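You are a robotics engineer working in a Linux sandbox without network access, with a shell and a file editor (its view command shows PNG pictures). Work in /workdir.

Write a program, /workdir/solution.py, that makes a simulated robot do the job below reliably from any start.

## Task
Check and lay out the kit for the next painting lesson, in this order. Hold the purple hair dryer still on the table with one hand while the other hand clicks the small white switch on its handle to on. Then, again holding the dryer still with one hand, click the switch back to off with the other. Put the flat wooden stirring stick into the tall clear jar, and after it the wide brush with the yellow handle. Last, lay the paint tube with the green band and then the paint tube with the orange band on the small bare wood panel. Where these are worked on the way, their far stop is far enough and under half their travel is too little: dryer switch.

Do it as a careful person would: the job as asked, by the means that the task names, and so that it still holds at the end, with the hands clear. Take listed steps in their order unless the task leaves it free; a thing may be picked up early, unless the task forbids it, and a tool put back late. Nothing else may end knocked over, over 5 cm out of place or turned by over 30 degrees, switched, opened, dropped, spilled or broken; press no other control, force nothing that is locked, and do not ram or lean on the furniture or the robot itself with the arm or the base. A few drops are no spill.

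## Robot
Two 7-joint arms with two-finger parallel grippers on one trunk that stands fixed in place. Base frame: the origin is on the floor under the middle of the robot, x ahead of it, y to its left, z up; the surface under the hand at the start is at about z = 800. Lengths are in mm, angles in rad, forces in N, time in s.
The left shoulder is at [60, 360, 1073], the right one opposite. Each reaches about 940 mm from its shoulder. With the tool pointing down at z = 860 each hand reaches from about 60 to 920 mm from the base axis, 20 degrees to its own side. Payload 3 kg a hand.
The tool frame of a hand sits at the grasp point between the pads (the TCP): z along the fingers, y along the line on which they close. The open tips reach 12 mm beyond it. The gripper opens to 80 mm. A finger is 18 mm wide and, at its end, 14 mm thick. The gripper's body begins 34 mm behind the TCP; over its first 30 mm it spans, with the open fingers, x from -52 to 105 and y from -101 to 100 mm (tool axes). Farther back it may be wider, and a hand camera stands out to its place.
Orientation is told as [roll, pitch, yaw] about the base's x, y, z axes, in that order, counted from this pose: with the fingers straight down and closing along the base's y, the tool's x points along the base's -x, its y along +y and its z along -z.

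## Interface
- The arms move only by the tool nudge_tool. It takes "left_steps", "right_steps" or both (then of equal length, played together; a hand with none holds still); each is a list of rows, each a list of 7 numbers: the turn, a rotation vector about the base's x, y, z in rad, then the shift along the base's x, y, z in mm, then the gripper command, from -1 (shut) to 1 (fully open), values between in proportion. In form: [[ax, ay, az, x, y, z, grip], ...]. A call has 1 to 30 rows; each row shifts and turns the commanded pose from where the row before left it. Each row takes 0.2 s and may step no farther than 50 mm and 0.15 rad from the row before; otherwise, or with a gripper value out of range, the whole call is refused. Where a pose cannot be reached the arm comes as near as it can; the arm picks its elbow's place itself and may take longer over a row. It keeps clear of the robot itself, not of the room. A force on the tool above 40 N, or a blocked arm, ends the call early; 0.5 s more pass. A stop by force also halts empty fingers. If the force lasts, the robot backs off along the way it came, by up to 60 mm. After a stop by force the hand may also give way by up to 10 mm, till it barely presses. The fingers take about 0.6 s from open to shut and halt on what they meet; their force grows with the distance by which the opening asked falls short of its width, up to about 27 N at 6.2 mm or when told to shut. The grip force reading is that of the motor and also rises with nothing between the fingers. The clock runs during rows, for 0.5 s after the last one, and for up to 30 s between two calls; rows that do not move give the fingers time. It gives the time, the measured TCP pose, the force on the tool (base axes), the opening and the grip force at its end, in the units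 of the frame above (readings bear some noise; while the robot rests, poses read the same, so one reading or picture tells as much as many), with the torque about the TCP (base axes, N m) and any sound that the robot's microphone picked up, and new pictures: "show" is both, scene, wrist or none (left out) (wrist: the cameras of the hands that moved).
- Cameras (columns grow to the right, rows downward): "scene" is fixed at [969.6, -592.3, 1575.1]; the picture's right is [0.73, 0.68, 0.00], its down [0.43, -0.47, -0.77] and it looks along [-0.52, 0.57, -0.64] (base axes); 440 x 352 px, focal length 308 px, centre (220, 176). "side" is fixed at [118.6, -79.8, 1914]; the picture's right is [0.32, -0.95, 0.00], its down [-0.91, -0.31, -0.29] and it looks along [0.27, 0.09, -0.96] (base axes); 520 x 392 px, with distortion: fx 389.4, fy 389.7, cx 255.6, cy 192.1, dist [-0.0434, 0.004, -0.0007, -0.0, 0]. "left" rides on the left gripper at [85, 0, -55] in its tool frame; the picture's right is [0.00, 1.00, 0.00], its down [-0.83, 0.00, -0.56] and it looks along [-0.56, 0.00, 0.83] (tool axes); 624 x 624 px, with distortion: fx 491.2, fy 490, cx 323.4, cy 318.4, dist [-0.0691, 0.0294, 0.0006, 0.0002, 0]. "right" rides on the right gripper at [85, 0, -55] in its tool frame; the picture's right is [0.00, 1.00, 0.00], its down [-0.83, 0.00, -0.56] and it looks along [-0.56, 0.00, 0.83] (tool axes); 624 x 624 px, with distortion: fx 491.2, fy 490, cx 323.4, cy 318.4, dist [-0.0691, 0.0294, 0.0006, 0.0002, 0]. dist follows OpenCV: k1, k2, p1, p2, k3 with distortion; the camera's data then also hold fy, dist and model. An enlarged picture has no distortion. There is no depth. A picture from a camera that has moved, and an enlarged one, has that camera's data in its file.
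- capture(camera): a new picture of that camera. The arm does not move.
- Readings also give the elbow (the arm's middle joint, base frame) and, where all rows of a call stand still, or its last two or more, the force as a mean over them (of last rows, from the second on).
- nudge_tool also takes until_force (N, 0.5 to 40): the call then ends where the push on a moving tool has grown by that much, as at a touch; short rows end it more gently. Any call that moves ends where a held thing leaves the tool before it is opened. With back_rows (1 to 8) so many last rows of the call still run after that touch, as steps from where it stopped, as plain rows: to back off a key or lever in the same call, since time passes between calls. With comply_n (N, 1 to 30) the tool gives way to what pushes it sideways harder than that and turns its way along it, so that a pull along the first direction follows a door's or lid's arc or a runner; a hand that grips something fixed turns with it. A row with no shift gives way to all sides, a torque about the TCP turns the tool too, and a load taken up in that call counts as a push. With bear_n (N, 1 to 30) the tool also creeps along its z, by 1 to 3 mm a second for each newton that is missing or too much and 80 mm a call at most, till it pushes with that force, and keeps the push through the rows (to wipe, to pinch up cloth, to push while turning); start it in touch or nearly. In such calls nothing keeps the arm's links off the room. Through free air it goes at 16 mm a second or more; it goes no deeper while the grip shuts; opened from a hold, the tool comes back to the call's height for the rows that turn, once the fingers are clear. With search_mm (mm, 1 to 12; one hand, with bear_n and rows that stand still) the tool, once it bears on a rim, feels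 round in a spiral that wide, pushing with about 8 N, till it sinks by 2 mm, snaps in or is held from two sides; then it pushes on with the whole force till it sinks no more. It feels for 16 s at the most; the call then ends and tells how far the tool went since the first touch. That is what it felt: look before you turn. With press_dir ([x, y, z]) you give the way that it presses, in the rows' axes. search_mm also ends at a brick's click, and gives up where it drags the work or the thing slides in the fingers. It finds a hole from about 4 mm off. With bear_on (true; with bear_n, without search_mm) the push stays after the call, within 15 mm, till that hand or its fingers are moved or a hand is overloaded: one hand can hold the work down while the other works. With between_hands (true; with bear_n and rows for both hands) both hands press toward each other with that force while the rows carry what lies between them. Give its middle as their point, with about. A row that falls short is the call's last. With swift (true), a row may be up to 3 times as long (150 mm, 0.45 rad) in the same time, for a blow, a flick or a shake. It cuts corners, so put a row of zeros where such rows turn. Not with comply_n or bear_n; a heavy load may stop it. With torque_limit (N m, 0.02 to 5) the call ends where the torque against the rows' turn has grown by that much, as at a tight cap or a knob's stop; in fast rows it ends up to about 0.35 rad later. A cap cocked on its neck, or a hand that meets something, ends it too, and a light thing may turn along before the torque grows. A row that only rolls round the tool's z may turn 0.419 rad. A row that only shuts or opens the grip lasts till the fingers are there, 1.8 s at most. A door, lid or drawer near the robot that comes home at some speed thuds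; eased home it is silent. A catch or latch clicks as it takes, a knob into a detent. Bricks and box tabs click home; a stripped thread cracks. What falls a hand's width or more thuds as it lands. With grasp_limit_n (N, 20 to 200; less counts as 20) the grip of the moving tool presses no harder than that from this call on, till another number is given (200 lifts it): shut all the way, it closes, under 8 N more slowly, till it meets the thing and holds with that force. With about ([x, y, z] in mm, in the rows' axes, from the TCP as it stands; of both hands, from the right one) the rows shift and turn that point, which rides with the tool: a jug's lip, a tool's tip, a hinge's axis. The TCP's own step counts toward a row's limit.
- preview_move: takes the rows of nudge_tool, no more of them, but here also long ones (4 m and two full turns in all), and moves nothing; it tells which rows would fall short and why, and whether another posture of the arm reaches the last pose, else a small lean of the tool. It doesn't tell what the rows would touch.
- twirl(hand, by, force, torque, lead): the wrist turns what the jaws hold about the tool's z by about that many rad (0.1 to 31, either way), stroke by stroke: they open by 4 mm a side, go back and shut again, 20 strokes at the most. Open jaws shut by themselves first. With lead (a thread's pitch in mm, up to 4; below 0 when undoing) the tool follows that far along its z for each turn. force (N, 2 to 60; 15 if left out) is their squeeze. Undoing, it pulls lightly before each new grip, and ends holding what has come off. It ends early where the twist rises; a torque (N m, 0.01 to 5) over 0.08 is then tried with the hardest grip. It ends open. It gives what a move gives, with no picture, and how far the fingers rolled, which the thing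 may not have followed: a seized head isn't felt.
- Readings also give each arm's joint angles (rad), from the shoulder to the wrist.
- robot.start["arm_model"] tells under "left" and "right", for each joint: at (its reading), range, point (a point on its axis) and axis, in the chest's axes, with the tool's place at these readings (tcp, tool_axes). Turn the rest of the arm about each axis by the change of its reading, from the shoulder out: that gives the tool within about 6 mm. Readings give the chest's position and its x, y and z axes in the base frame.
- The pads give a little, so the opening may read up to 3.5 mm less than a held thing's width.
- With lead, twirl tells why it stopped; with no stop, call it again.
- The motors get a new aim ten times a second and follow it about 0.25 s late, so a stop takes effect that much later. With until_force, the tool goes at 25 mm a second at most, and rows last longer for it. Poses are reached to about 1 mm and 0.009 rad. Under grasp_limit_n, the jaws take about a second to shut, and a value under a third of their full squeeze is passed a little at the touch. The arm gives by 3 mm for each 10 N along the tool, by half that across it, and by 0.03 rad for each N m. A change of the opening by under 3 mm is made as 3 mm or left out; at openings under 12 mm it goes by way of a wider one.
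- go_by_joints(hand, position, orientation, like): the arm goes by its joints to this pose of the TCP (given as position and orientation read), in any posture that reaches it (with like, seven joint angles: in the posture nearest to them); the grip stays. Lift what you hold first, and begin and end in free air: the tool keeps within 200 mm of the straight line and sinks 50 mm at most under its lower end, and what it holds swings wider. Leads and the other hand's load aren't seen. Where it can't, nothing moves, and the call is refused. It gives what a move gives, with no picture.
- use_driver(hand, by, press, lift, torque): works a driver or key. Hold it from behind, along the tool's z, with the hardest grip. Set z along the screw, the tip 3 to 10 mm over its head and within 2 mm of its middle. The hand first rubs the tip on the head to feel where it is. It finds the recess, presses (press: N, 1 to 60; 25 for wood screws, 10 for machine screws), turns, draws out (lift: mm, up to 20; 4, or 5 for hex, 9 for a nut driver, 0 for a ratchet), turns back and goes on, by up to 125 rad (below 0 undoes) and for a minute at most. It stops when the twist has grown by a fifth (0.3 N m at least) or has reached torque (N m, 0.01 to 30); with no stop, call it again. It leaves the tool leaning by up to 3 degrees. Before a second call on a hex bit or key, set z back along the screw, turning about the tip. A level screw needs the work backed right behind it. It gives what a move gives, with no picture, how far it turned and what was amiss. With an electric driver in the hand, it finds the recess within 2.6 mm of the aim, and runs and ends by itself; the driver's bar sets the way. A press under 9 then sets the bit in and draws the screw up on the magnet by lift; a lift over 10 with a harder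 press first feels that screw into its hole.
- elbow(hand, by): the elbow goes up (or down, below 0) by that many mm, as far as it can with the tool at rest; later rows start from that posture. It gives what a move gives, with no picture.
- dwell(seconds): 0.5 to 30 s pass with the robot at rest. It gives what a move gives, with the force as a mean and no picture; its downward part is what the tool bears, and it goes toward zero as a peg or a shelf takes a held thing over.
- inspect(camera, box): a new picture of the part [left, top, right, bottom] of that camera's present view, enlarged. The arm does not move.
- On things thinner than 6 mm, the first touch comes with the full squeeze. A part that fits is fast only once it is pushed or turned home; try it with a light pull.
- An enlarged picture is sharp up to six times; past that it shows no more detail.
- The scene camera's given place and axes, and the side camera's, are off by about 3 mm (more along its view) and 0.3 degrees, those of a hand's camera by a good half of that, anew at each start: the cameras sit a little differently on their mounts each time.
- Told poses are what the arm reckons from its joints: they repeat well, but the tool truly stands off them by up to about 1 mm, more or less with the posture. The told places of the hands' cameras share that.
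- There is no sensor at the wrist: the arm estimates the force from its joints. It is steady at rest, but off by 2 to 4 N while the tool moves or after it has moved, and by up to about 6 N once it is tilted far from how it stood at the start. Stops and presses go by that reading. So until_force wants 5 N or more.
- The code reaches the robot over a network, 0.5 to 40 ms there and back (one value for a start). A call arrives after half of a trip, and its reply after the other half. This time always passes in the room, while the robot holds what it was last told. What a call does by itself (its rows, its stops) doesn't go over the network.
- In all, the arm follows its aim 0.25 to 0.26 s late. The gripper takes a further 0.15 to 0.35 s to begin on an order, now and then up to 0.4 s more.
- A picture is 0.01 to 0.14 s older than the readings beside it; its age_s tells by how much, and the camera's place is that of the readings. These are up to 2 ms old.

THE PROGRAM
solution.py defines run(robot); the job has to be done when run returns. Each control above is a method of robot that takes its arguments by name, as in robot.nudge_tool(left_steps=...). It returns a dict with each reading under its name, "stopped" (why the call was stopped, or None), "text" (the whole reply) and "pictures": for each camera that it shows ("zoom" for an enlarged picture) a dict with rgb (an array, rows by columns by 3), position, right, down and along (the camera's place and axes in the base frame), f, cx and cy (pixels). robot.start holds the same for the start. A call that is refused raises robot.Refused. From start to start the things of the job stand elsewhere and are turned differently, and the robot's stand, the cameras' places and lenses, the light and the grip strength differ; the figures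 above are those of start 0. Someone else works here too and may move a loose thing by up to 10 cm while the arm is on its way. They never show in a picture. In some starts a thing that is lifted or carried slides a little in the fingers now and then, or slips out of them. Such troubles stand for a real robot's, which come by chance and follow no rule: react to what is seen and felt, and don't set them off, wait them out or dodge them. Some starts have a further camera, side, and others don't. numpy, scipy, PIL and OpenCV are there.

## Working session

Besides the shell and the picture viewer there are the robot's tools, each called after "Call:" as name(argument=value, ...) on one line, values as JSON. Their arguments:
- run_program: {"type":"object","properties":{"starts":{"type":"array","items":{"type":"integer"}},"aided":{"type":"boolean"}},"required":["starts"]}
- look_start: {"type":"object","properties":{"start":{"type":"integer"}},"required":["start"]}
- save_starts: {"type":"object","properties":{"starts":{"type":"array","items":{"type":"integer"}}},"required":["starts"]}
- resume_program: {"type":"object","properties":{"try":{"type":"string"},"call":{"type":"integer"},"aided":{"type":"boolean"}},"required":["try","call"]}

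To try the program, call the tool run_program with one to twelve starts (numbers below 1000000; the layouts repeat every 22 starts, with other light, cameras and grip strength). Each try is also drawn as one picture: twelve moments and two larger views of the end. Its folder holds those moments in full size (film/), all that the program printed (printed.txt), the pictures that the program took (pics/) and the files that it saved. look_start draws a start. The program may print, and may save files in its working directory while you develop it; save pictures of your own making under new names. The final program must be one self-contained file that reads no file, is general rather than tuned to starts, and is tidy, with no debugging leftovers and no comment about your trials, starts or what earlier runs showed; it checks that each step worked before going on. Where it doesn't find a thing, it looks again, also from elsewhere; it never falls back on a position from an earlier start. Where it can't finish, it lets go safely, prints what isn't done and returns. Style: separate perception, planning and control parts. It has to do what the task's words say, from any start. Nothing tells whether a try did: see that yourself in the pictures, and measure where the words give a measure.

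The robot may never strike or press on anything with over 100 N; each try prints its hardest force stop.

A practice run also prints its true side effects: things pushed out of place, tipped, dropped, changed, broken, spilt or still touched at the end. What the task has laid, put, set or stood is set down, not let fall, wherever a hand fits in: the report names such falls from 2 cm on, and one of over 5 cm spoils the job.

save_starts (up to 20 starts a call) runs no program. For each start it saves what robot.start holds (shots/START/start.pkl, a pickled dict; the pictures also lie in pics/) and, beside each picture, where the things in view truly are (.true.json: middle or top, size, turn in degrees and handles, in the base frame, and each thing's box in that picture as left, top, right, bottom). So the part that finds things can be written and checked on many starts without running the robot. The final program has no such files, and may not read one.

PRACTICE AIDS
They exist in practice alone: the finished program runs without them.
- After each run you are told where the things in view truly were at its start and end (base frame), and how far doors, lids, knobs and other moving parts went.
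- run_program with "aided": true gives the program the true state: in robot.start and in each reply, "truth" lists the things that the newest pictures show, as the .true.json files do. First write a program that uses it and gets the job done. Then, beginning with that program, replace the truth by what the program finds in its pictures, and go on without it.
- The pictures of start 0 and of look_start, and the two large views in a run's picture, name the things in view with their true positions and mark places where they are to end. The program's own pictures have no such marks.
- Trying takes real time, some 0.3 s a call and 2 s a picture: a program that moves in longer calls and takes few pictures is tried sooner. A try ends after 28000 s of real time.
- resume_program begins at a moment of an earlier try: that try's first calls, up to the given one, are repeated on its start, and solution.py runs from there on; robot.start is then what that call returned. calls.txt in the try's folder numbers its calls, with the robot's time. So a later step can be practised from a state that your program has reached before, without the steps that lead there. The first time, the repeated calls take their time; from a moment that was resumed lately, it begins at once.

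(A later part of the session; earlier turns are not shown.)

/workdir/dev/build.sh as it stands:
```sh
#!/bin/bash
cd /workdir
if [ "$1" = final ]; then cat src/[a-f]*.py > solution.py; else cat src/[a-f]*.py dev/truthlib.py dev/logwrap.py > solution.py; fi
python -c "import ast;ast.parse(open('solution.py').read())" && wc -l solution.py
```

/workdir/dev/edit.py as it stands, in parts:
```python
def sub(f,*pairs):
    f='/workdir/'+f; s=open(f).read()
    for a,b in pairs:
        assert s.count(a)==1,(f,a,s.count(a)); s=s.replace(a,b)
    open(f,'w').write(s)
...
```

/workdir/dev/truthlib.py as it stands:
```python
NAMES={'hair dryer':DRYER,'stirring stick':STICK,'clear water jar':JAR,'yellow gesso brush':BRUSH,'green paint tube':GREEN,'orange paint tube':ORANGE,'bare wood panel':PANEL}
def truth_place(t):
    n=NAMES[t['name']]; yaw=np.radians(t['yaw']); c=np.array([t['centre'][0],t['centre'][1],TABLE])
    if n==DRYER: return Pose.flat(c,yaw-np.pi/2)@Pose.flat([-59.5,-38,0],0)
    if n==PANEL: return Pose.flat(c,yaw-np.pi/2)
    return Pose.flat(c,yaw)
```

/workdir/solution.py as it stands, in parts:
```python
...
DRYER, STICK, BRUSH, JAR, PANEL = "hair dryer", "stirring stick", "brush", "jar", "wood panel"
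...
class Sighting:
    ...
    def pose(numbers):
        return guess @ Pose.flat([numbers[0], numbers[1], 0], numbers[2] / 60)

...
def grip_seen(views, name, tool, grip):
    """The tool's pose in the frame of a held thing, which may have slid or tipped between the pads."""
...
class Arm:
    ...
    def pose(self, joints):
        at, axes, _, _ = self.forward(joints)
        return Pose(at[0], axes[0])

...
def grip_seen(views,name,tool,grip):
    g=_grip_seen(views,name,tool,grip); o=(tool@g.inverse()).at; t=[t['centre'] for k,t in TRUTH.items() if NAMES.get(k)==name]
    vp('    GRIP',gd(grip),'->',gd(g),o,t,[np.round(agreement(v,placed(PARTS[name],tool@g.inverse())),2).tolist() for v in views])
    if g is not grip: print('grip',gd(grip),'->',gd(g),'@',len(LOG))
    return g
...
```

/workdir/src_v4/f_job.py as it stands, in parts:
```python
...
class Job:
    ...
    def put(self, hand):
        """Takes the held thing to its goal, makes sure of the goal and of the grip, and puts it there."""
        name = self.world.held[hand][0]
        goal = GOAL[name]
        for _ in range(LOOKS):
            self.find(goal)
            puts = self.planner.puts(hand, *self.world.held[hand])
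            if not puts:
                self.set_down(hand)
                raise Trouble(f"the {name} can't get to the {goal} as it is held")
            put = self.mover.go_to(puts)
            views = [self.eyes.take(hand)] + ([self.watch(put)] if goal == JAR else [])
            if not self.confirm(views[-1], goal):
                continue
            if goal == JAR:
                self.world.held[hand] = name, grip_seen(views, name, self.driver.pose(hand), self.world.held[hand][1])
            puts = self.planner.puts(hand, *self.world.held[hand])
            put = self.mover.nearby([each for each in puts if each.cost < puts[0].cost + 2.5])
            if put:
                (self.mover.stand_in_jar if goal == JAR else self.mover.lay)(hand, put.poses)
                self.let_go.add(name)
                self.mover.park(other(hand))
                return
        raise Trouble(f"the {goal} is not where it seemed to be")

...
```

```bash
cd /workdir && cat src/f_job.py; cat dev/logwrap.py
```

```text
# ======================================================================================
# The job
# ======================================================================================

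ATTEMPTS = 7
LOOKS = 5
SEARCH_POINTS = np.array([[x, y, TABLE] for x in (340, 570, 800) for y in (-350, -120, 110, 340)], float)


class Job:
    """The steps of the job, each checked by a look, and tried again where it went wrong."""

    def __init__(self, robot):
        start = robot.start
        chest = Pose(np.array(start["chest position"]), np.array(start["chest axes"]).T)
        arms = {hand: Arm(start["arm_model"][hand], chest) for hand in HANDS}
        self.world = World()
        self.driver = Driver(robot, arms, self.world)
        self.eyes = Eyes(self.driver, self.world)
        self.planner = Planner(arms, self.world)
        self.mover = Mover(self.driver, self.planner)
        self.was_on = False
        self.let_go = set()     # things that the fingers have let go of in their places
        self.unmoved = {}       # places that a close look failed to bear out, though the thing was still there

    def run(self):
        steps = [("look over the table", self.survey),
                 ("switch the hair dryer on and off again", self.check_dryer, DRYER)]
        steps += [(f"put the {name} {'into' if GOAL[name] == JAR else 'on'} the {GOAL[name]}",
                   functools.partial(self.lay_out, name), name) for name in GOAL]
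        steps.append(("make sure that both tubes lie on the panel", self.check_panel))
        while steps and self.attempt(*steps[0]):
            steps.pop(0)
        self.clear_hands()
        print("Not done: " + "; ".join(title for title, *_ in steps) if steps else "Done.")

    def attempt(self, title, action, name=None):
        """Tries a step a few times. Where there is no way, its thing is sought anew and the margins are narrowed."""
        self.planner.leeway = 0.0
        for _ in range(ATTEMPTS):
            try:
                action()
                return True
            except Trouble as trouble:
                print(f"Trouble while trying to {title}: {trouble}")
                self.recover()
                if isinstance(trouble, OutOfReach):
                    self.world.places.pop(name, None)
                    self.planner.leeway = min(self.planner.leeway + 4, 8)
        return False

    def recover(self):
        """Gets both hands clear of the things, the one with a thing in its fingers last."""
        for hand in sorted(HANDS, key=lambda hand: self.driver.openings[hand] == 0):
            with contextlib.suppress(Trouble):
                self.mover.withdraw(hand)

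    def clear_hands(self):
        """Sets down whatever is still held, and takes both arms out of the way."""
        for hand in list(self.world.held):
            self.attempt("set down what is held", lambda: self.set_down(hand) if hand in self.world.held else None)
        for hand in HANDS + HANDS:
            with contextlib.suppress(Trouble):
                self.mover.rest(hand)

    # ---- looking ----

    def survey(self):
        """Looks at the far and the near half of the table with both hands."""
        views, pictures = {hand: [] for hand in HANDS}, {}
        for x, sides, tilt in ((600, (200, -200), 0.0), (400, (240, -180), 0.35)):
            goals = {hand: Pose(np.array([x, y, TABLE + 450]), turn([0, 1, 0], tilt) @ TOOL_DOWN)
                     for hand, y in zip(HANDS, sides)}
            pictures = self.driver.slide_both(goals, show="wrist")["pictures"]
            for hand in HANDS:
                views[hand].append(self.eyes.develop(hand, pictures[hand]))
        for hand in HANDS:
            self.eyes.calibrate(hand, pictures[hand], views[hand])
        views = [view for pair in zip(*views.values()) for view in pair]
        for name in THINGS:
            self.eyes.seek(views[::-1], name)
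        for view in views:
            self.eyes.chart(view)

    def view_of(self, target, distances=(330, 400, 520), leans=(0.0, 0.25, 0.5, 0.8)):
        """Takes a free hand to where its camera looks down on a point, and takes a picture."""
        stations = cheapest(station for hand in HANDS if hand not in self.world.held
                            for station in self.planner.views(hand, self.driver.joints(hand), target,
                                                              self.planner.scene(hand), distances, leans))
        return self.eyes.take(self.mover.go_to(stations, lambda _: 80.0).hand)

    def find(self, *names):
        """Searches the table for those of the things whose place is not known, beginning where they last were."""
        for name in names:
            last = np.r_[self.world.lately.get(name, SEARCH_POINTS.mean(0))[:2], TABLE]
            for target in [last, *sorted(SEARCH_POINTS, key=lambda point: np.linalg.norm(point - last))]:
                if name not in self.world.places:
                    with contextlib.suppress(OutOfReach):
                        self.eyes.update(self.view_of(target + (name == JAR) * 100 * UP), name)
            if name not in self.world.places:
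                raise Lost(f"the {name} is nowhere to be seen")

    def confirm(self, view, name):
        """Tells whether to go on toward a thing after this look at it. If not, it has been sought from above."""
        expected = self.world.places[name]
        if self.eyes.update(view, name):
            return True
        if name in self.unmoved and not differs(expected, self.unmoved[name], 12, np.pi):
            self.world.places[name] = expected
            return True
        self.world.places.pop(name, None)
        self.recover()
        self.find(name)
        if not differs(self.world.places[name], expected, 12, np.pi):
            self.unmoved[name] = self.world.places[name]
        return False

    def watch(self, put, goal):
        """The free hand's view of the goal, which the load hides from the hand that carries it."""
        hand, target = other(put.hand), self.world.places[goal].at + (goal == JAR) * 110 * UP
        scene = self.mover.surroundings(hand, self.planner.sweep(put.hand, *put.joints, self.planner.rests[put.hand]))
        stations = self.planner.views(hand, self.driver.joints(hand), target, scene, (420, 520, 660), (0.6, 0.4, 0.8, 1.05))
        with contextlib.suppress(OutOfReach):
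            self.mover.go_to(stations, lambda _: 80.0, alone=False)
        return self.eyes.take(hand)

    # ---- the dryer ----

    def hold_dryer(self):
        """Grips the dryer where it lies, and returns the station of the hand that holds it."""
        driver = self.driver
        for _ in range(LOOKS):
            self.find(DRYER)
            planned = self.world.places[DRYER]
            hold = self.mover.go_to(self.planner.holds_to_click(), lambda _: DRYER_OPENING)
            hand = hold.hand
            for pose in hold.poses[:0:-1]:
                driver.slide(hand, self.world.places[DRYER] @ planned.inverse() @ pose)
                if not self.confirm(self.eyes.take(hand), DRYER) or differs(self.world.places[DRYER], planned, 15, 0.1):
                    self.mover.withdraw(hand)
                    break
            else:
                hold.poses = [self.world.places[DRYER] @ planned.inverse() @ pose for pose in hold.poses]
                if driver.feel(hand, hold.poses[0], 5.0, 8) > 8:
                    raise Trouble("the fingers met something over the hair dryer")
                if not 22 < driver.jaws(hand, 0.0, grasp_limit_n=200) < 60:
                    raise Trouble("the fingers did not shut on the hair dryer")
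                return hold
        raise Trouble("the hair dryer is not where it seemed to be")

    def see_switch(self, hand, *earlier):
        """Looks at the switch. Returns the view, the pose of the knob's top, and how far it has slid toward on."""
        view = self.eyes.take(hand)
        found = self.eyes.update(view, DRYER) and switch_at([*earlier, view], self.world.places[DRYER])
        if not found:
            raise Trouble("the switch is not to be seen")
        return view, *found

    def set_switch(self, click, holder, on):
        """Slides the switch to on or to off, until a look shows it there."""
        driver, hand, lift = self.driver, click.hand, 0.0
        for _ in range(LOOKS):
            view, knob, slid = self.see_switch(hand)
            if slid > 0.7 * KNOB_TRAVEL if on else slid < 0.3 * KNOB_TRAVEL:
                return
            driver.slide(hand, (knob @ click.grip).shifted(24 * UP), 15.0)
            _, knob, slid = self.see_switch(hand, view)
            if driver.width(holder) < 22:
                raise Trouble("the hair dryer is no longer held")
            left = KNOB_TRAVEL - slid if on else slid
            way = (KNOB_TRAVEL + 2 if left > 0.7 * KNOB_TRAVEL else left + 3) * knob.axes[:, 0] * (-1 if on else 1)
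            width = self.mover.flick(hand, (knob @ click.grip).shifted(lift * UP), way)
            lift += 1.5 if width > KNOB_WIDTH + 2 else -1.2
        raise Trouble("the switch does not move")

    def check_dryer(self):
        driver = self.driver
        hold = self.hold_dryer()
        hand = other(hold.hand)
        click = self.mover.go_to(self.planner.clicks(hand, driver.bulk(hold.hand)), lambda _: KNOB_OPENING, alone=False)
        if not self.was_on:
            self.set_switch(click, hold.hand, on=True)
            self.was_on = True
        self.set_switch(click, hold.hand, on=False)
        driver.slide(hand, click.poses[-1])
        self.mover.rest(hand)
        driver.jaws(hold.hand, DRYER_OPENING)
        for pose in hold.poses[1:]:
            driver.slide(hold.hand, pose)

    # ---- the kit ----

    def take(self, name):
        """Picks the thing up so that it can go to its goal, turning it round on the table first if need be."""
        for count in range(LOOKS + 2):
            self.find(GOAL[name], name)
            picks, spots = self.planner.transfers(name), None
            if not picks:
                spots = self.planner.handy_spots(name)
                picks = self.planner.reseats(name, spots)
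            planned = self.mover.go_to(picks, lambda pick: opening_for(name, pick.grip.at[0]))
            hand = planned.hand
            if not self.confirm(self.eyes.take(hand), name):
                continue
            pick = self.mover.nearby([pick for pick in self.planner.picks(hand, name, reseat=bool(spots))
                                      if pick.option == planned.option and pick.cost < planned.cost + 2.5])
            if pick is None:
                continue
            place = self.world.places[name]
            self.driver.slide(hand, pick.poses[-1])
            self.driver.slide(hand, pick.poses[0].shifted(45 * UP))
            if not self.confirm(self.eyes.take(hand), name) or differs(self.world.places[name], place, 8 + count, 0.15):
                self.mover.withdraw(hand)
                continue
            self.mover.grasp(pick, name, self.world.places[name])
            self.unmoved.pop(name, None)
            self.lift(hand)
            if not spots:
                return
            self.set_down(hand, spots)
        raise Trouble(f"the {name} is not where it seemed to be")

    def lift(self, hand):
        """Lifts the gripped thing clear. A tube that has trapped the cord under its belly is laid down again."""
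        driver, (name, grip) = self.driver, self.world.held[hand]
        low = driver.pose(hand).shifted((TABLE + grip.at[2] - driver.pose(hand).at[2]) * UP)
        if name in TUBES:
            views = [self.eyes.take(hand).without(self.eyes.carried(), margin=15)]
            driver.shift(hand, 35 * UP, 10.0)
            views.append(self.eyes.take(hand).without(self.eyes.carried(), margin=15))
            if cord_at_jaws(views, driver.pose(hand).at):
                self.world.snags.append((name, grip.at[0]))
                self.mover.lay(hand, raised(low, 45))
                raise Trouble(f"the cord came along with the {name}")
        driver.slide(hand, low.shifted(HOVER * UP))

    def set_down(self, hand, spots=None):
        """Lays the held thing on the bare table."""
        name, grip = self.world.held[hand]
        spots = spots or self.planner.spots(name, self.driver.pose(hand).at)
        self.mover.lay(hand, self.mover.go_to(self.planner.lays(hand, name, grip, spots)).poses)

    def put(self, hand):
        """Takes the held thing to its goal, makes sure of the goal and of the grip, and puts it there."""
        name = self.world.held[hand][0]
        goal = GOAL[name]
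        for _ in range(LOOKS):
            self.find(goal)
            puts = self.planner.puts(hand, *self.world.held[hand])
            if not puts:
                self.set_down(hand)
                raise Trouble(f"the {name} can't get to the {goal} as it is held")
            put = self.mover.go_to(puts)
            views = [self.eyes.take(hand)]
            if goal == JAR or self.eyes.share(views[0], goal) < 0.12:
                views.append(self.watch(put, goal))
            if not self.confirm(views[-1], goal):
                continue
            self.world.held[hand] = name, grip_seen(views, name, self.driver.pose(hand), self.world.held[hand][1])
            puts = self.planner.puts(hand, *self.world.held[hand])
            put = self.mover.nearby([each for each in puts if each.cost < puts[0].cost + 2.5])
            if put:
                (self.mover.stand_in_jar if goal == JAR else self.mover.lay)(hand, put.poses)
                self.let_go.add(name)
                self.mover.park(other(hand))
                return
        raise Trouble(f"the {goal} is not where it seemed to be")

    def is_in_place(self, name):
        """Looks from above whether the thing is in the jar or on the panel."""
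        goal = GOAL[name]
        for distance in (240, 330):
            self.find(goal)
            target = self.world.places[goal].at + (JAR_HEIGHT if goal == JAR else 60) * UP
            view = self.view_of(target, (distance, distance + 60), (0.0, 0.12, 0.3))
            if goal == PANEL and self.eyes.update(view, goal, name):
                return self.world.lies_on_panel(name)
            if goal == JAR and self.eyes.update(view, goal):
                balls = leaning_in_jar(view, name, self.world.places[JAR])
                if balls is not None:
                    self.world.in_jar[name] = balls
                    return True
        return False

    def lay_out(self, name):
        if not self.world.held:
            if name in self.world.lately and name not in self.world.places and self.is_in_place(name):
                return
            try:
                self.take(name)
            except Lost as lost:
                if name not in self.let_go or GOAL[name] not in self.world.places:
                    raise
                print(f"Unsure: {lost}, but it was let go in its place.")
                return
        self.put(*self.world.held)
        if not self.is_in_place(name):
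            raise Trouble(f"the {name} is not seen in its place")

    def check_panel(self):
        for name in TUBES:
            if not self.world.lies_on_panel(name) and (self.world.held or not self.is_in_place(name)):
                self.lay_out(name)


def run(robot):
    Job(robot).run()


# ---------------- DEV LOGGING (not part of the final program) ----------------
import pickle,time,traceback,sys
VF=open('verbose.txt','w')
def vp(*a): print(*a,file=VF,flush=True)
np.set_printoptions(precision=1,suppress=True,linewidth=200)
LOG=[]; SEEKS=[]; TRUTH={}
_call=Driver.call
def call(self,control,**a):
    try: r=_call(self,control,**a)
    except Refusal as e:
        vp('  REFUSED',e); print('REFUSED',str(e)[:150]); raise
    held=[n for n,_ in self.world.held.values()]
    for t in r.get('truth') or []:
        o=TRUTH.get(t['name'])
        if o and NAMES.get(t['name']) not in held and np.linalg.norm(np.subtract(o['centre'],t['centre']))>6 and t['name']!='dryer switch': vp('JUMP',len(LOG)+1,t['name'],o['centre'],o.get('yaw'),t['centre'],t.get('yaw'))
        TRUTH[t['name']]=t
    h=a.get('hand') or a.get('camera') or ('left' if 'left_steps' in a else 'right')
    LOG.append((control,a,{k:v for k,v in r.items() if k!='pictures'},{'held':{k:(n,g.at,g.axes) for k,(n,g) in self.world.held.items()},'places':{n:(p.at,p.yaw) for n,p in self.world.places.items()}}))
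    if 'left_position' in r: vp(f"  [{len(LOG)}] {r['time_s']} {control[:5]} {h} p={r[h+'_position']} F={r[h+'_ft_force']} w={r[h+'_gripper_width']} {(r['stopped'] or '')[:130]}")
    else: vp(f"  [{len(LOG)}] {control} {h}")
    return r
Driver.call=call
def trace(cls,name,show=None):
    f=getattr(cls,name)
    def g(self,*a,**k):
        vp('>',name,*[x for x in a if isinstance(x,(str,bool))],*k.items()); t=time.process_time(); r=f(self,*a,**k)
        if show: vp('<',name,show(r),'%.1fs'%(time.process_time()-t))
        return r
    setattr(cls,name,g)
def gd(g): return 'x%.0f z%.0f p%.2f r%.2f s%+d'%(g.at[0],g.at[2],np.arcsin(g.axes[0,2]),np.arcsin(g.axes[1,2]),np.sign(g.axes[0,0]))
def st(s): return s and '%s cost %.1f %s %s'%(s.hand,s.cost,s.poses[0].at,gd(s.grip) if s.grip else '')
for n in ('survey','hold_dryer','set_switch','take','put','set_down','watch','view_of','recover'): trace(Job,n)
trace(Job,'is_in_place',str); trace(Job,'confirm',str); trace(Job,'find'); trace(Job,'see_switch',lambda r:'%s slid %.1f'%(r[1].at,r[2])+(' true %s %s'%(TRUTH['dryer switch']['centre'],TRUTH['dryer switch']['now']) if 'dryer switch' in TRUTH else ''))
trace(Mover,'go_to',st); trace(Mover,'nearby',st)
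for n in ('grasp','lay','stand_in_jar','flick'): trace(Mover,n)
_record=Eyes.record
def record(self,name,s,view):
    _record(self,name,s,view); e=''
    for k,t in TRUTH.items():
        if NAMES.get(k)==name: d=truth_place(t).inverse()@s.pose; e='err %s %.1f'%(d.at[:2],np.degrees(d.yaw))
    vp('    saw',name,s.pose.at,'%.0f q%.2f sh%.2f'%(np.degrees(s.pose.yaw),s.quality,s.share),e,'' if self.world.crossed.get(name) is None else 'CROSSED %.0f'%self.world.crossed[name])
Eyes.record=record
_seek=Eyes.seek
def seek(self,views,name):
    r=_seek(self,views,name)
    if len(views)==1 or not r: vp('    SEEK',name,r); SEEKS.append(1); len(SEEKS)<7 and print('seek',name,r,'@',len(LOG))
    return r
Eyes.seek=seek
_grip_seen=grip_seen
def grip_seen(views,name,tool,grip):
    g=_grip_seen(views,name,tool,grip); o=(tool@g.inverse()).at; t=[t['centre'] for k,t in TRUTH.items() if NAMES.get(k)==name]
    vp('    GRIP',gd(grip),'->',gd(g),o,t,[np.round(agreement(v,placed(PARTS[name],tool@g.inverse())),2).tolist() for v in views])
    if g is not grip: print('grip',gd(grip),'->',gd(g),'@',len(LOG))
    return g
_caj=cord_at_jaws
def cord_at_jaws(views,tcp):
    r=_caj(views,tcp); vp('    SNAG',r); return r
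_recover=Job.recover; DUMPS=[]
def recover(self):
    w=self.world
    if len(DUMPS)<4:
        DUMPS.append(dict(call=len(LOG),state={k:v for k,v in self.driver.state.items() if k!='pictures'},places={n:(p.at,p.axes) for n,p in w.places.items()},lately=dict(w.lately),held={k:(n,g.at,g.axes) for k,(n,g) in w.held.items()},in_jar=dict(w.in_jar),crossed=dict(w.crossed),bare=w.bare.astype(np.float16),dark=w.dark.astype(np.float16)))
        pickle.dump(DUMPS,open('worlds.pkl','wb'))
    _recover(self)
Job.recover=recover
_print=print
def print(*a,**k):
    _print(*a,**k)
    if 'file' not in k: _print('PRINT',*a,file=VF,flush=True)
def run(robot):
    for t in robot.start.get('truth') or []: TRUTH[t['name']]=t
    pickle.dump({k:v for k,v in robot.start.items() if k!='pictures'},open('start.pkl','wb'))
    try: Job(robot).run()
    except Exception: print(traceback.format_exc()[-900:])
    finally:
        pickle.dump(LOG,open('log.pkl','wb')); vp('cpu',time.process_time())
```

```bash
cd /workdir && dev/build.sh
```

```text
2130 solution.py
```

Call:
run_program(starts=[110006,110007,110008,110009], aided=true)

```text
start 110006: the program ran to its end; ended at 256 s after 154 calls; force stops 0; side effects: none; picture: runs/019_start110006/film.png
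truly, at the start (base frame, mm): hair dryer middle [540.0, -194.0, 835.0], turned 90.0 degrees; dryer switch middle [549.0, -232.0, 855.0], slid to 0.0 (shut 0.0, open 13.0); stirring stick middle [410.0, 49.0, 801.0], turned -9.0 degrees; clear water jar middle [298.0, 188.0, 885.0], turned -96.0 degrees; yellow gesso brush middle [270.0, 20.0, 805.0], turned 90.0 degrees; green paint tube middle [448.0, -40.0, 809.0], turned 178.0 degrees; bare wood panel middle [777.0, -89.0, 804.0], turned -112.0 degrees; orange paint tube middle [722.0, -285.0, 813.0], turned 39.0 degrees; hair dryer cord middle [415.0, -416.0, 807.0]
truly, at the end (base frame, mm): hair dryer middle [540.0, -195.0, 835.0], turned 90.0 degrees; dryer switch middle [549.0, -233.0, 855.0], slid to 0.0 (shut 0.0, open 13.0); stirring stick middle [281.0, 212.0, 878.0], turned 106.0 degrees; clear water jar middle [298.0, 188.0, 885.0], turned -96.0 degrees; yellow gesso brush middle [286.0, 197.0, 898.0], turned -23.0 degrees; green paint tube middle [794.0, -63.0, 818.0], turned 158.0 degrees; bare wood panel middle [777.0, -89.0, 804.0], turned -112.0 degrees; orange paint tube middle [764.0, -113.0, 819.0], turned -18.0 degrees
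truly, parts that move: dryer switch slides from 0 (shut) to 13 (open) mm: 0 at the start, 0 to 13 on the way, 0 at the end
grip x20 z19 p0.00 r0.00 s+1 -> x19 z27 p-0.33 r0.00 s+1 @ 119
Done.

start 110007: the program ran to its end; ended at 263 s after 160 calls; force stops 0; side effects: none; picture: runs/019_start110007/film.png
truly, at the start (base frame, mm): hair dryer middle [590.0, -144.0, 835.0], turned 90.0 degrees; dryer switch middle [599.0, -182.0, 855.0], slid to 0.0 (shut 0.0, open 13.0); stirring stick middle [381.0, 3.0, 801.0], turned 140.0 degrees; clear water jar middle [425.0, 207.0, 885.0], turned 156.0 degrees; yellow gesso brush middle [311.0, 230.0, 805.0], turned 79.0 degrees; green paint tube middle [396.0, -161.0, 809.0], turned 175.0 degrees; bare wood panel middle [700.0, 0.0, 804.0], turned 90.0 degrees; orange paint tube middle [780.0, -313.0, 810.0], turned -56.0 degrees
truly, at the end (base frame, mm): hair dryer middle [590.0, -143.0, 835.0], turned 90.0 degrees; dryer switch middle [600.0, -181.0, 855.0], slid to -0.0 (shut 0.0, open 13.0); stirring stick middle [399.0, 212.0, 878.0], turned 171.0 degrees; clear water jar middle [425.0, 207.0, 885.0], turned 156.0 degrees; yellow gesso brush middle [411.0, 214.0, 898.0], turned -22.0 degrees; green paint tube middle [707.0, -30.0, 818.0], turned 180.0 degrees; bare wood panel middle [700.0, 0.0, 804.0], turned 90.0 degrees; orange paint tube middle [701.0, 31.0, 819.0], turned 1.0 degrees
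truly, parts that move: dryer switch slides from 0 (shut) to 13 (open) mm: 0 at the start, 0 to 13 on the way, -0 at the end
grip x20 z19 p0.00 r0.00 s+1 -> x19 z28 p-0.35 r0.00 s+1 @ 123
grip x19 z28 p-0.35 r0.00 s+1 -> x17 z26 p-0.34 r0.00 s+1 @ 125
Done.

start 110008: the program ran to its end; ended at 261 s after 156 calls; force stops 0; side effects: none; picture: runs/019_start110008/film.png
truly, at the start (base frame, mm): hair dryer middle [590.0, -194.0, 835.0], turned 90.0 degrees; dryer switch middle [599.0, -232.0, 855.0], slid to 0.0 (shut 0.0, open 13.0); stirring stick middle [456.0, -92.0, 801.0], turned -73.0 degrees; clear water jar middle [517.0, 292.0, 885.0], turned -93.0 degrees; yellow gesso brush middle [380.0, -22.0, 805.0], turned 76.0 degrees; green paint tube middle [366.0, -223.0, 809.0], turned 101.0 degrees; bare wood panel middle [700.0, -50.0, 804.0], turned 90.0 degrees; orange paint tube middle [869.0, -106.0, 810.0], turned -26.0 degrees; hair dryer cord middle [465.0, -416.0, 807.0]
truly, at the end (base frame, mm): hair dryer middle [591.0, -194.0, 835.0], turned 90.0 degrees; dryer switch middle [599.0, -232.0, 855.0], slid to 0.0 (shut 0.0, open 13.0); stirring stick middle [528.0, 316.0, 878.0], turned -108.0 degrees; clear water jar middle [517.0, 292.0, 885.0], turned -93.0 degrees; yellow gesso brush middle [499.0, 294.0, 899.0], turned -22.0 degrees; green paint tube middle [708.0, -80.0, 818.0], turned 180.0 degrees; bare wood panel middle [700.0, -50.0, 804.0], turned 90.0 degrees; orange paint tube middle [696.0, -18.0, 819.0], turned 0.0 degrees
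truly, parts that move: dryer switch slides from 0 (shut) to 13 (open) mm: 0 at the start, 0 to 13 on the way, 0 at the end
grip x20 z18 p0.00 r0.00 s+1 -> x19 z26 p-0.34 r0.00 s+1 @ 118
grip x19 z26 p-0.34 r0.00 s+1 -> x17 z24 p-0.32 r0.00 s+1 @ 120
grip x20 z19 p0.50 r0.00 s+1 -> x21 z20 p0.71 r0.00 s+1 @ 146
Done.

start 110009: the program ran to its end; ended at 283 s after 174 calls; force stops 0; side effects: none; picture: runs/019_start110009/film.png
truly, at the start (base frame, mm): hair dryer middle [540.0, -194.0, 835.0], turned 90.0 degrees; dryer switch middle [549.0, -232.0, 855.0], slid to 0.0 (shut 0.0, open 13.0); stirring stick middle [468.0, -82.0, 801.0], turned -141.0 degrees; clear water jar middle [307.0, 288.0, 885.0], turned -125.0 degrees; yellow gesso brush middle [308.0, -12.0, 805.0], turned 92.0 degrees; green paint tube middle [262.0, -223.0, 809.0], turned -66.0 degrees; bare wood panel middle [734.0, -44.0, 804.0], turned 89.0 degrees; orange paint tube middle [876.0, -297.0, 810.0], turned 100.0 degrees; hair dryer cord middle [415.0, -416.0, 807.0]
truly, at the end (base frame, mm): hair dryer middle [541.0, -195.0, 835.0], turned 90.0 degrees; dryer switch middle [550.0, -233.0, 855.0], slid to -0.0 (shut 0.0, open 13.0); stirring stick middle [297.0, 312.0, 877.0], turned -57.0 degrees; clear water jar middle [307.0, 288.0, 885.0], turned -125.0 degrees; yellow gesso brush middle [291.0, 293.0, 899.0], turned -2.0 degrees; green paint tube middle [742.0, -74.0, 818.0], turned 179.0 degrees; bare wood panel middle [734.0, -44.0, 804.0], turned 89.0 degrees; orange paint tube middle [735.0, -14.0, 819.0], turned -2.0 degrees
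truly, parts that move: dryer switch slides from 0 (shut) to 13 (open) mm: 0 at the start, 0 to 13 on the way, -0 at the end
grip x20 z19 p0.00 r0.00 s+1 -> x19 z27 p-0.32 r0.00 s+1 @ 119
grip x19 z27 p-0.32 r0.00 s+1 -> x18 z25 p-0.31 r0.00 s+1 @ 121
REFUSED go_by_joints was refused: it found no way there; nothing moved
Done.
```

```bash
cd /workdir && for s in 110006 110007 110008 110009; do echo == $s; grep -n "GRIP" runs/019_start$s/verbose.txt; done; sed -n '/take green/,/take orange/p' runs/019_start110006/verbose.txt | cut -c1-190
```

```text
== 110006
125:    GRIP x-65 z16 p0.70 r0.00 s+1 -> x-65 z16 p0.70 r0.00 s+1 [ 289.   192.7 1069. ] [[291.0, 192.0, 1068.0]] [[0.97, 0.64], [0.98, 0.81]]
194:    GRIP x-70 z15 p0.30 r0.00 s+1 -> x-70 z15 p0.30 r0.00 s+1 [ 271.3  199.1 1090.9] [[277.0, 197.0, 1090.0]] [[0.89, 0.43], [0.92, 0.6]]
255:    GRIP x20 z19 p0.00 r0.00 s+1 -> x19 z27 p-0.33 r0.00 s+1 [ 755.3 -114.3  896.2] [[766.0, -119.0, 918.0]] [[0.61, 0.49]]
267:    GRIP x19 z27 p-0.33 r0.00 s+1 -> x19 z27 p-0.33 r0.00 s+1 [787.7 -61.1 908.6] [[791.0, -63.0, 933.0]] [[0.93, 0.49]]
324:    GRIP x20 z18 p0.00 r0.00 s-1 -> x20 z18 p0.00 r0.00 s-1 [ 765.3 -116.4  908.5] [[764.0, -117.0, 921.0]] [[0.67, 0.55]]
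== 110007
128:    GRIP x65 z14 p-0.70 r0.00 s-1 -> x65 z14 p-0.70 r0.00 s-1 [ 414.4  210.9 1069. ] [[415.0, 210.0, 1068.0]] [[0.97, 0.45], [0.85, 0.78]]
196:    GRIP x-70 z15 p0.70 r0.00 s+1 -> x-70 z15 p0.70 r0.00 s+1 [ 398.4  218.5 1090.7] [[404.0, 217.0, 1090.0]] [[0.88, 0.51], [0.9, 0.66]]
260:    GRIP x20 z19 p0.00 r0.00 s+1 -> x19 z28 p-0.35 r0.00 s+1 [687.3  29.2 895.4] [[699.0, 29.0, 918.0]] [[0.97, 0.5]]
272:    GRIP x19 z28 p-0.35 r0.00 s+1 -> x17 z26 p-0.34 r0.00 s+1 [699.4 -30.1 910.7] [[704.0, -30.0, 934.0]] [[0.9, 0.49]]
333:    GRIP x20 z19 p0.00 r0.00 s+1 -> x20 z19 p0.00 r0.00 s+1 [699.1  31.8 909.9] [[700.0, 33.0, 920.0]] [[0.83, 0.63]]
== 110008
126:    GRIP x65 z15 p-0.70 r0.00 s-1 -> x65 z15 p-0.70 r0.00 s-1 [ 522.2  296.3 1069.6] [[520.0, 295.0, 1069.0]] [[0.91, 0.62], [0.93, 0.78]]
192:    GRIP x-70 z14 p0.30 r0.00 s+1 -> x-70 z14 p0.30 r0.00 s+1 [ 490.2  302.6 1090.7] [[495.0, 301.0, 1091.0]] [[0.95, 0.41], [0.98, 0.63]]
253:    GRIP x20 z18 p0.00 r0.00 s+1 -> x19 z26 p-0.34 r0.00 s+1 [689.  -21.1 896.3] [[700.0, -21.0, 919.0]] [[0.96, 0.49]]
265:    GRIP x19 z26 p-0.34 r0.00 s+1 -> x17 z24 p-0.32 r0.00 s+1 [698.3 -79.2 911.3] [[703.0, -79.0, 933.0]] [[0.9, 0.47]]
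325:    GRIP x20 z19 p0.50 r0.00 s+1 -> x21 z20 p0.71 r0.00 s+1 [695.1 -19.9 912.5] [[702.0, -20.0, 919.0]] [[0.78, 0.56]]
== 110009
126:    GRIP x65 z15 p-0.80 r0.00 s-1 -> x65 z15 p-0.80 r0.00 s-1 [ 312.4  297.6 1069.6] [[312.0, 296.0, 1070.0]] [[0.97, 0.67], [0.98, 0.77]]
191:    GRIP x-70 z16 p0.50 r0.00 s+1 -> x-70 z16 p0.50 r0.00 s+1 [ 278.9  288.  1090.8] [[284.0, 289.0, 1091.0]] [[0.87, 0.43], [0.98, 0.41]]
255:    GRIP x20 z19 p0.00 r0.00 s+1 -> x19 z27 p-0.32 r0.00 s+1 [720.1 -15.7 896.1] [[730.0, -16.0, 917.0]] [[0.98, 0.5]]
267:    GRIP x19 z27 p-0.32 r0.00 s+1 -> x18 z25 p-0.31 r0.00 s+1 [733.3 -73.5 910.9] [[736.0, -74.0, 932.0]] [[0.92, 0.48]]
347:    GRIP x20 z18 p0.00 r-0.10 s+1 -> x20 z18 p0.00 r-0.10 s+1 [735.7 -12.4 909.1] [[736.0, -13.0, 919.0]] [[0.78, 0.63]]
> take green paint tube
> find wood panel green paint tube
> go_to
  [104] 184.7 nudge right p=[338.1, 190.1, 1117.0] F=[-0.1, -3.9, 0.3] w=52.1 
  [105] 187.8 go_by right p=[429.9, -39.6, 948.6] F=[1.3, -0.9, 0.7] w=52.1 
< go_to right cost 0.1 [429.5 -39.4 818.5] x20 z18 p0.00 r0.00 s+1 0.0s
  [106] capture right
> confirm green paint tube
    saw green paint tube [447.7 -40.6 800. ] 177 q0.88 sh1.00 err [0.3 0.6] -1.2 
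< confirm True 0.3s
> nearby
< nearby right cost 0.0 [427.7 -39.5 818.5] x20 z18 p0.00 r0.00 s+1 0.0s
  [107] 189.7 nudge right p=[427.2, -39.0, 948.5] F=[1.3, -0.7, 1.2] w=52.1 
  [108] 190.8 nudge right p=[428.0, -39.7, 863.8] F=[-0.6, -2.2, 1.5] w=52.1 
  [109] capture right
> confirm green paint tube
    saw green paint tube [447.2 -40.6 800. ] 177 q0.93 sh1.00 err [0.8 0.6] -1.0 
< confirm True 0.4s
> grasp green paint tube
  [110] 192.0 nudge right p=[427.1, -39.7, 843.2] F=[-0.2, -0.3, 0.5] w=52.1 
  [111] 194.4 nudge right p=[427.2, -39.5, 818.8] F=[0.3, -1.3, -1.6] w=52.1 
  [112] 195.9 nudge right p=[427.1, -39.4, 818.6] F=[0.4, -1.0, -1.6] w=34.3 
  [113] 197.4 nudge right p=[426.8, -39.5, 864.2] F=[-0.9, -1.7, -0.9] w=34.3 
  [114] capture right
  [115] 198.8 nudge right p=[427.2, -39.8, 899.1] F=[-0.5, -2.4, -0.1] w=34.3 
  [116] capture right
    SNAG False
  [117] 199.9 nudge right p=[426.9, -39.3, 948.1] F=[0.6, -2.0, 0.0] w=34.3 
> put right
> find wood panel
> go_to
  [118] 202.3 go_by right p=[746.8, -110.9, 927.5] F=[-3.3, -1.3, -0.3] w=34.3 
< go_to right cost 0.0 [ 746.2 -110.3  827.6]  0.0s
  [119] capture right
> confirm wood panel
    saw wood panel [776.8 -88.5 800. ] 158 q0.99 sh0.81 err [ 0.4 -0.3] 0.2 
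< confirm True 0.1s
    GRIP x20 z19 p0.00 r0.00 s+1 -> x19 z27 p-0.33 r0.00 s+1 [ 755.3 -114.3  896.2] [[766.0, -119.0, 918.0]] [[0.61, 0.49]]
PRINT grip x20 z19 p0.00 r0.00 s+1 -> x19 z27 p-0.33 r0.00 s+1 @ 119
> nearby
< nearby None 0.0s
> find wood panel
> go_to
  [120] 204.0 go_by right p=[770.3, -54.0, 935.2] F=[-0.2, -1.0, 0.5] w=34.3 
< go_to right cost 0.0 [770.3 -53.7 835.5]  0.0s
  [121] capture right
> confirm wood panel
    saw wood panel [776.4 -88.1 800. ] 158 q0.91 sh0.50 err [ 0.9 -0.7] 0.0 
< confirm True 0.1s
    GRIP x19 z27 p-0.33 r0.00 s+1 -> x19 z27 p-0.33 r0.00 s+1 [787.7 -61.1 908.6] [[791.0, -63.0, 933.0]] [[0.93, 0.49]]
> nearby
< nearby right cost 0.0 [770.1 -53.2 835.5]  0.0s
> lay right
  [122] 205.3 nudge right p=[770.3, -52.7, 936.0] F=[0.3, -0.8, 1.0] w=34.3 
  [123] 206.6 nudge right p=[769.9, -53.0, 865.1] F=[-0.4, -1.3, 1.0] w=34.3 
  [124] 211.5 nudge right p=[770.5, -53.5, 832.6] F=[-0.9, -1.4, 2.0] w=34.3 
JUMP 125 green paint tube [791.0, -62.0, 830.0] 158.0 [794.0, -63.0, 818.0] 158.0
  [125] 212.9 nudge right p=[770.5, -53.5, 832.5] F=[-1.1, -1.2, 1.0] w=43.2 
  [126] 214.2 nudge right p=[769.4, -53.3, 932.0] F=[0.0, -1.1, -0.2] w=43.2 
> is_in_place green paint tube
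> find wood panel
> view_of
> go_to
  [127] 215.4 nudge right p=[769.4, -53.3, 932.2] F=[-0.2, -1.3, 0.1] w=79.9 
  [128] 217.2 go_by right p=[776.5, -127.3, 1006.3] F=[-1.0, -2.5, -0.5] w=79.9 
< go_to right cost 0.3 [ 776.4 -127.4 1006.7]  0.0s
  [129] capture right
    saw green paint tube [792.9 -63.8 809. ] 159 q0.82 sh1.00 err [0.8 1.2] 0.7 
    saw wood panel [776.2 -88.5 800. ] 158 q0.99 sh0.71 err [ 1.  -0.2] 0.2 
< is_in_place True 0.6s
> take orange paint tube
```

```bash
cd /workdir && cat > /tmp/e.py <<'EOF'
exec(open('dev/edit.py').read())
sub('f_job.py',("""            self.world.held[hand] = name, grip_seen(views, name, self.driver.pose(hand), self.world.held[hand][1])
""","""            if goal == JAR:
                self.world.held[hand] = name, grip_seen(views, name, self.driver.pose(hand), self.world.held[hand][1])
"""))
EOF
cat dev/edit.py; python /tmp/e.py; grep -n "grip_seen" -B2 src/f_job.py; dev/build.sh; cat dev/faults.py >> solution.py
```

```text
def sub(f,*pairs):
    f='/workdir/'+f; s=open(f).read()
    for a,b in pairs:
        assert s.count(a)==1,(f,a,s.count(a)); s=s.replace(a,b)
    open(f,'w').write(s)
def between(f,a,b,new):
    f='/workdir/'+f; s=open(f).read(); i=s.index(a); j=s.index(b,i) if b else len(s); open(f,'w').write(s[:i]+new+s[j:])
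259-            if not self.confirm(views[-1], goal):
260-                continue
261:            self.world.held[hand] = name, grip_seen(views, name, self.driver.pose(hand), self.world.held[hand][1])
2130 solution.pyTraceback (most recent call last):
  File "/tmp/e.py", line 2, in <module>
    sub('f_job.py',("""            self.world.held[hand] = name, grip_seen(views, name, self.driver.pose(hand), self.world.held[hand][1])
    ~~~^^^^^^^^^^^^^^^^^^^^^^^^^^^^^^^^^^^^^^^^^^^^^^^^^^^^^^^^^^^^^^^^^^^^^^^^^^^^^^^^^^^^^^^^^^^^^^^^^^^^^^^^^^^^^^^^^^^^^^^^^^^^^^^^^^
    ""","""            if goal == JAR:
    ^^^^^^^^^^^^^^^^^^^^^^^^^^^^^^^^^^
                    self.world.held[hand] = name, grip_seen(views, name, self.driver.pose(hand), self.world.held[hand][1])
                    ^^^^^^^^^^^^^^^^^^^^^^^^^^^^^^^^^^^^^^^^^^^^^^^^^^^^^^^^^^^^^^^^^^^^^^^^^^^^^^^^^^^^^^^^^^^^^^^^^^^^^^
    """))
    ^^^^^
  File "<string>", line 2, in sub
FileNotFoundError: [Errno 2] No such file or directory: '/workdir/f_job.py'
```

```bash
cd /workdir && sed -i "s#'f_job.py'#'src/f_job.py'#" /tmp/e.py && python /tmp/e.py; grep -n "grip_seen" -B2 src/f_job.py; dev/build.sh; cat dev/faults.py >> solution.py
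```

```text
260-                continue
261-            if goal == JAR:
262:                self.world.held[hand] = name, grip_seen(views, name, self.driver.pose(hand), self.world.held[hand][1])
2131 solution.py
```

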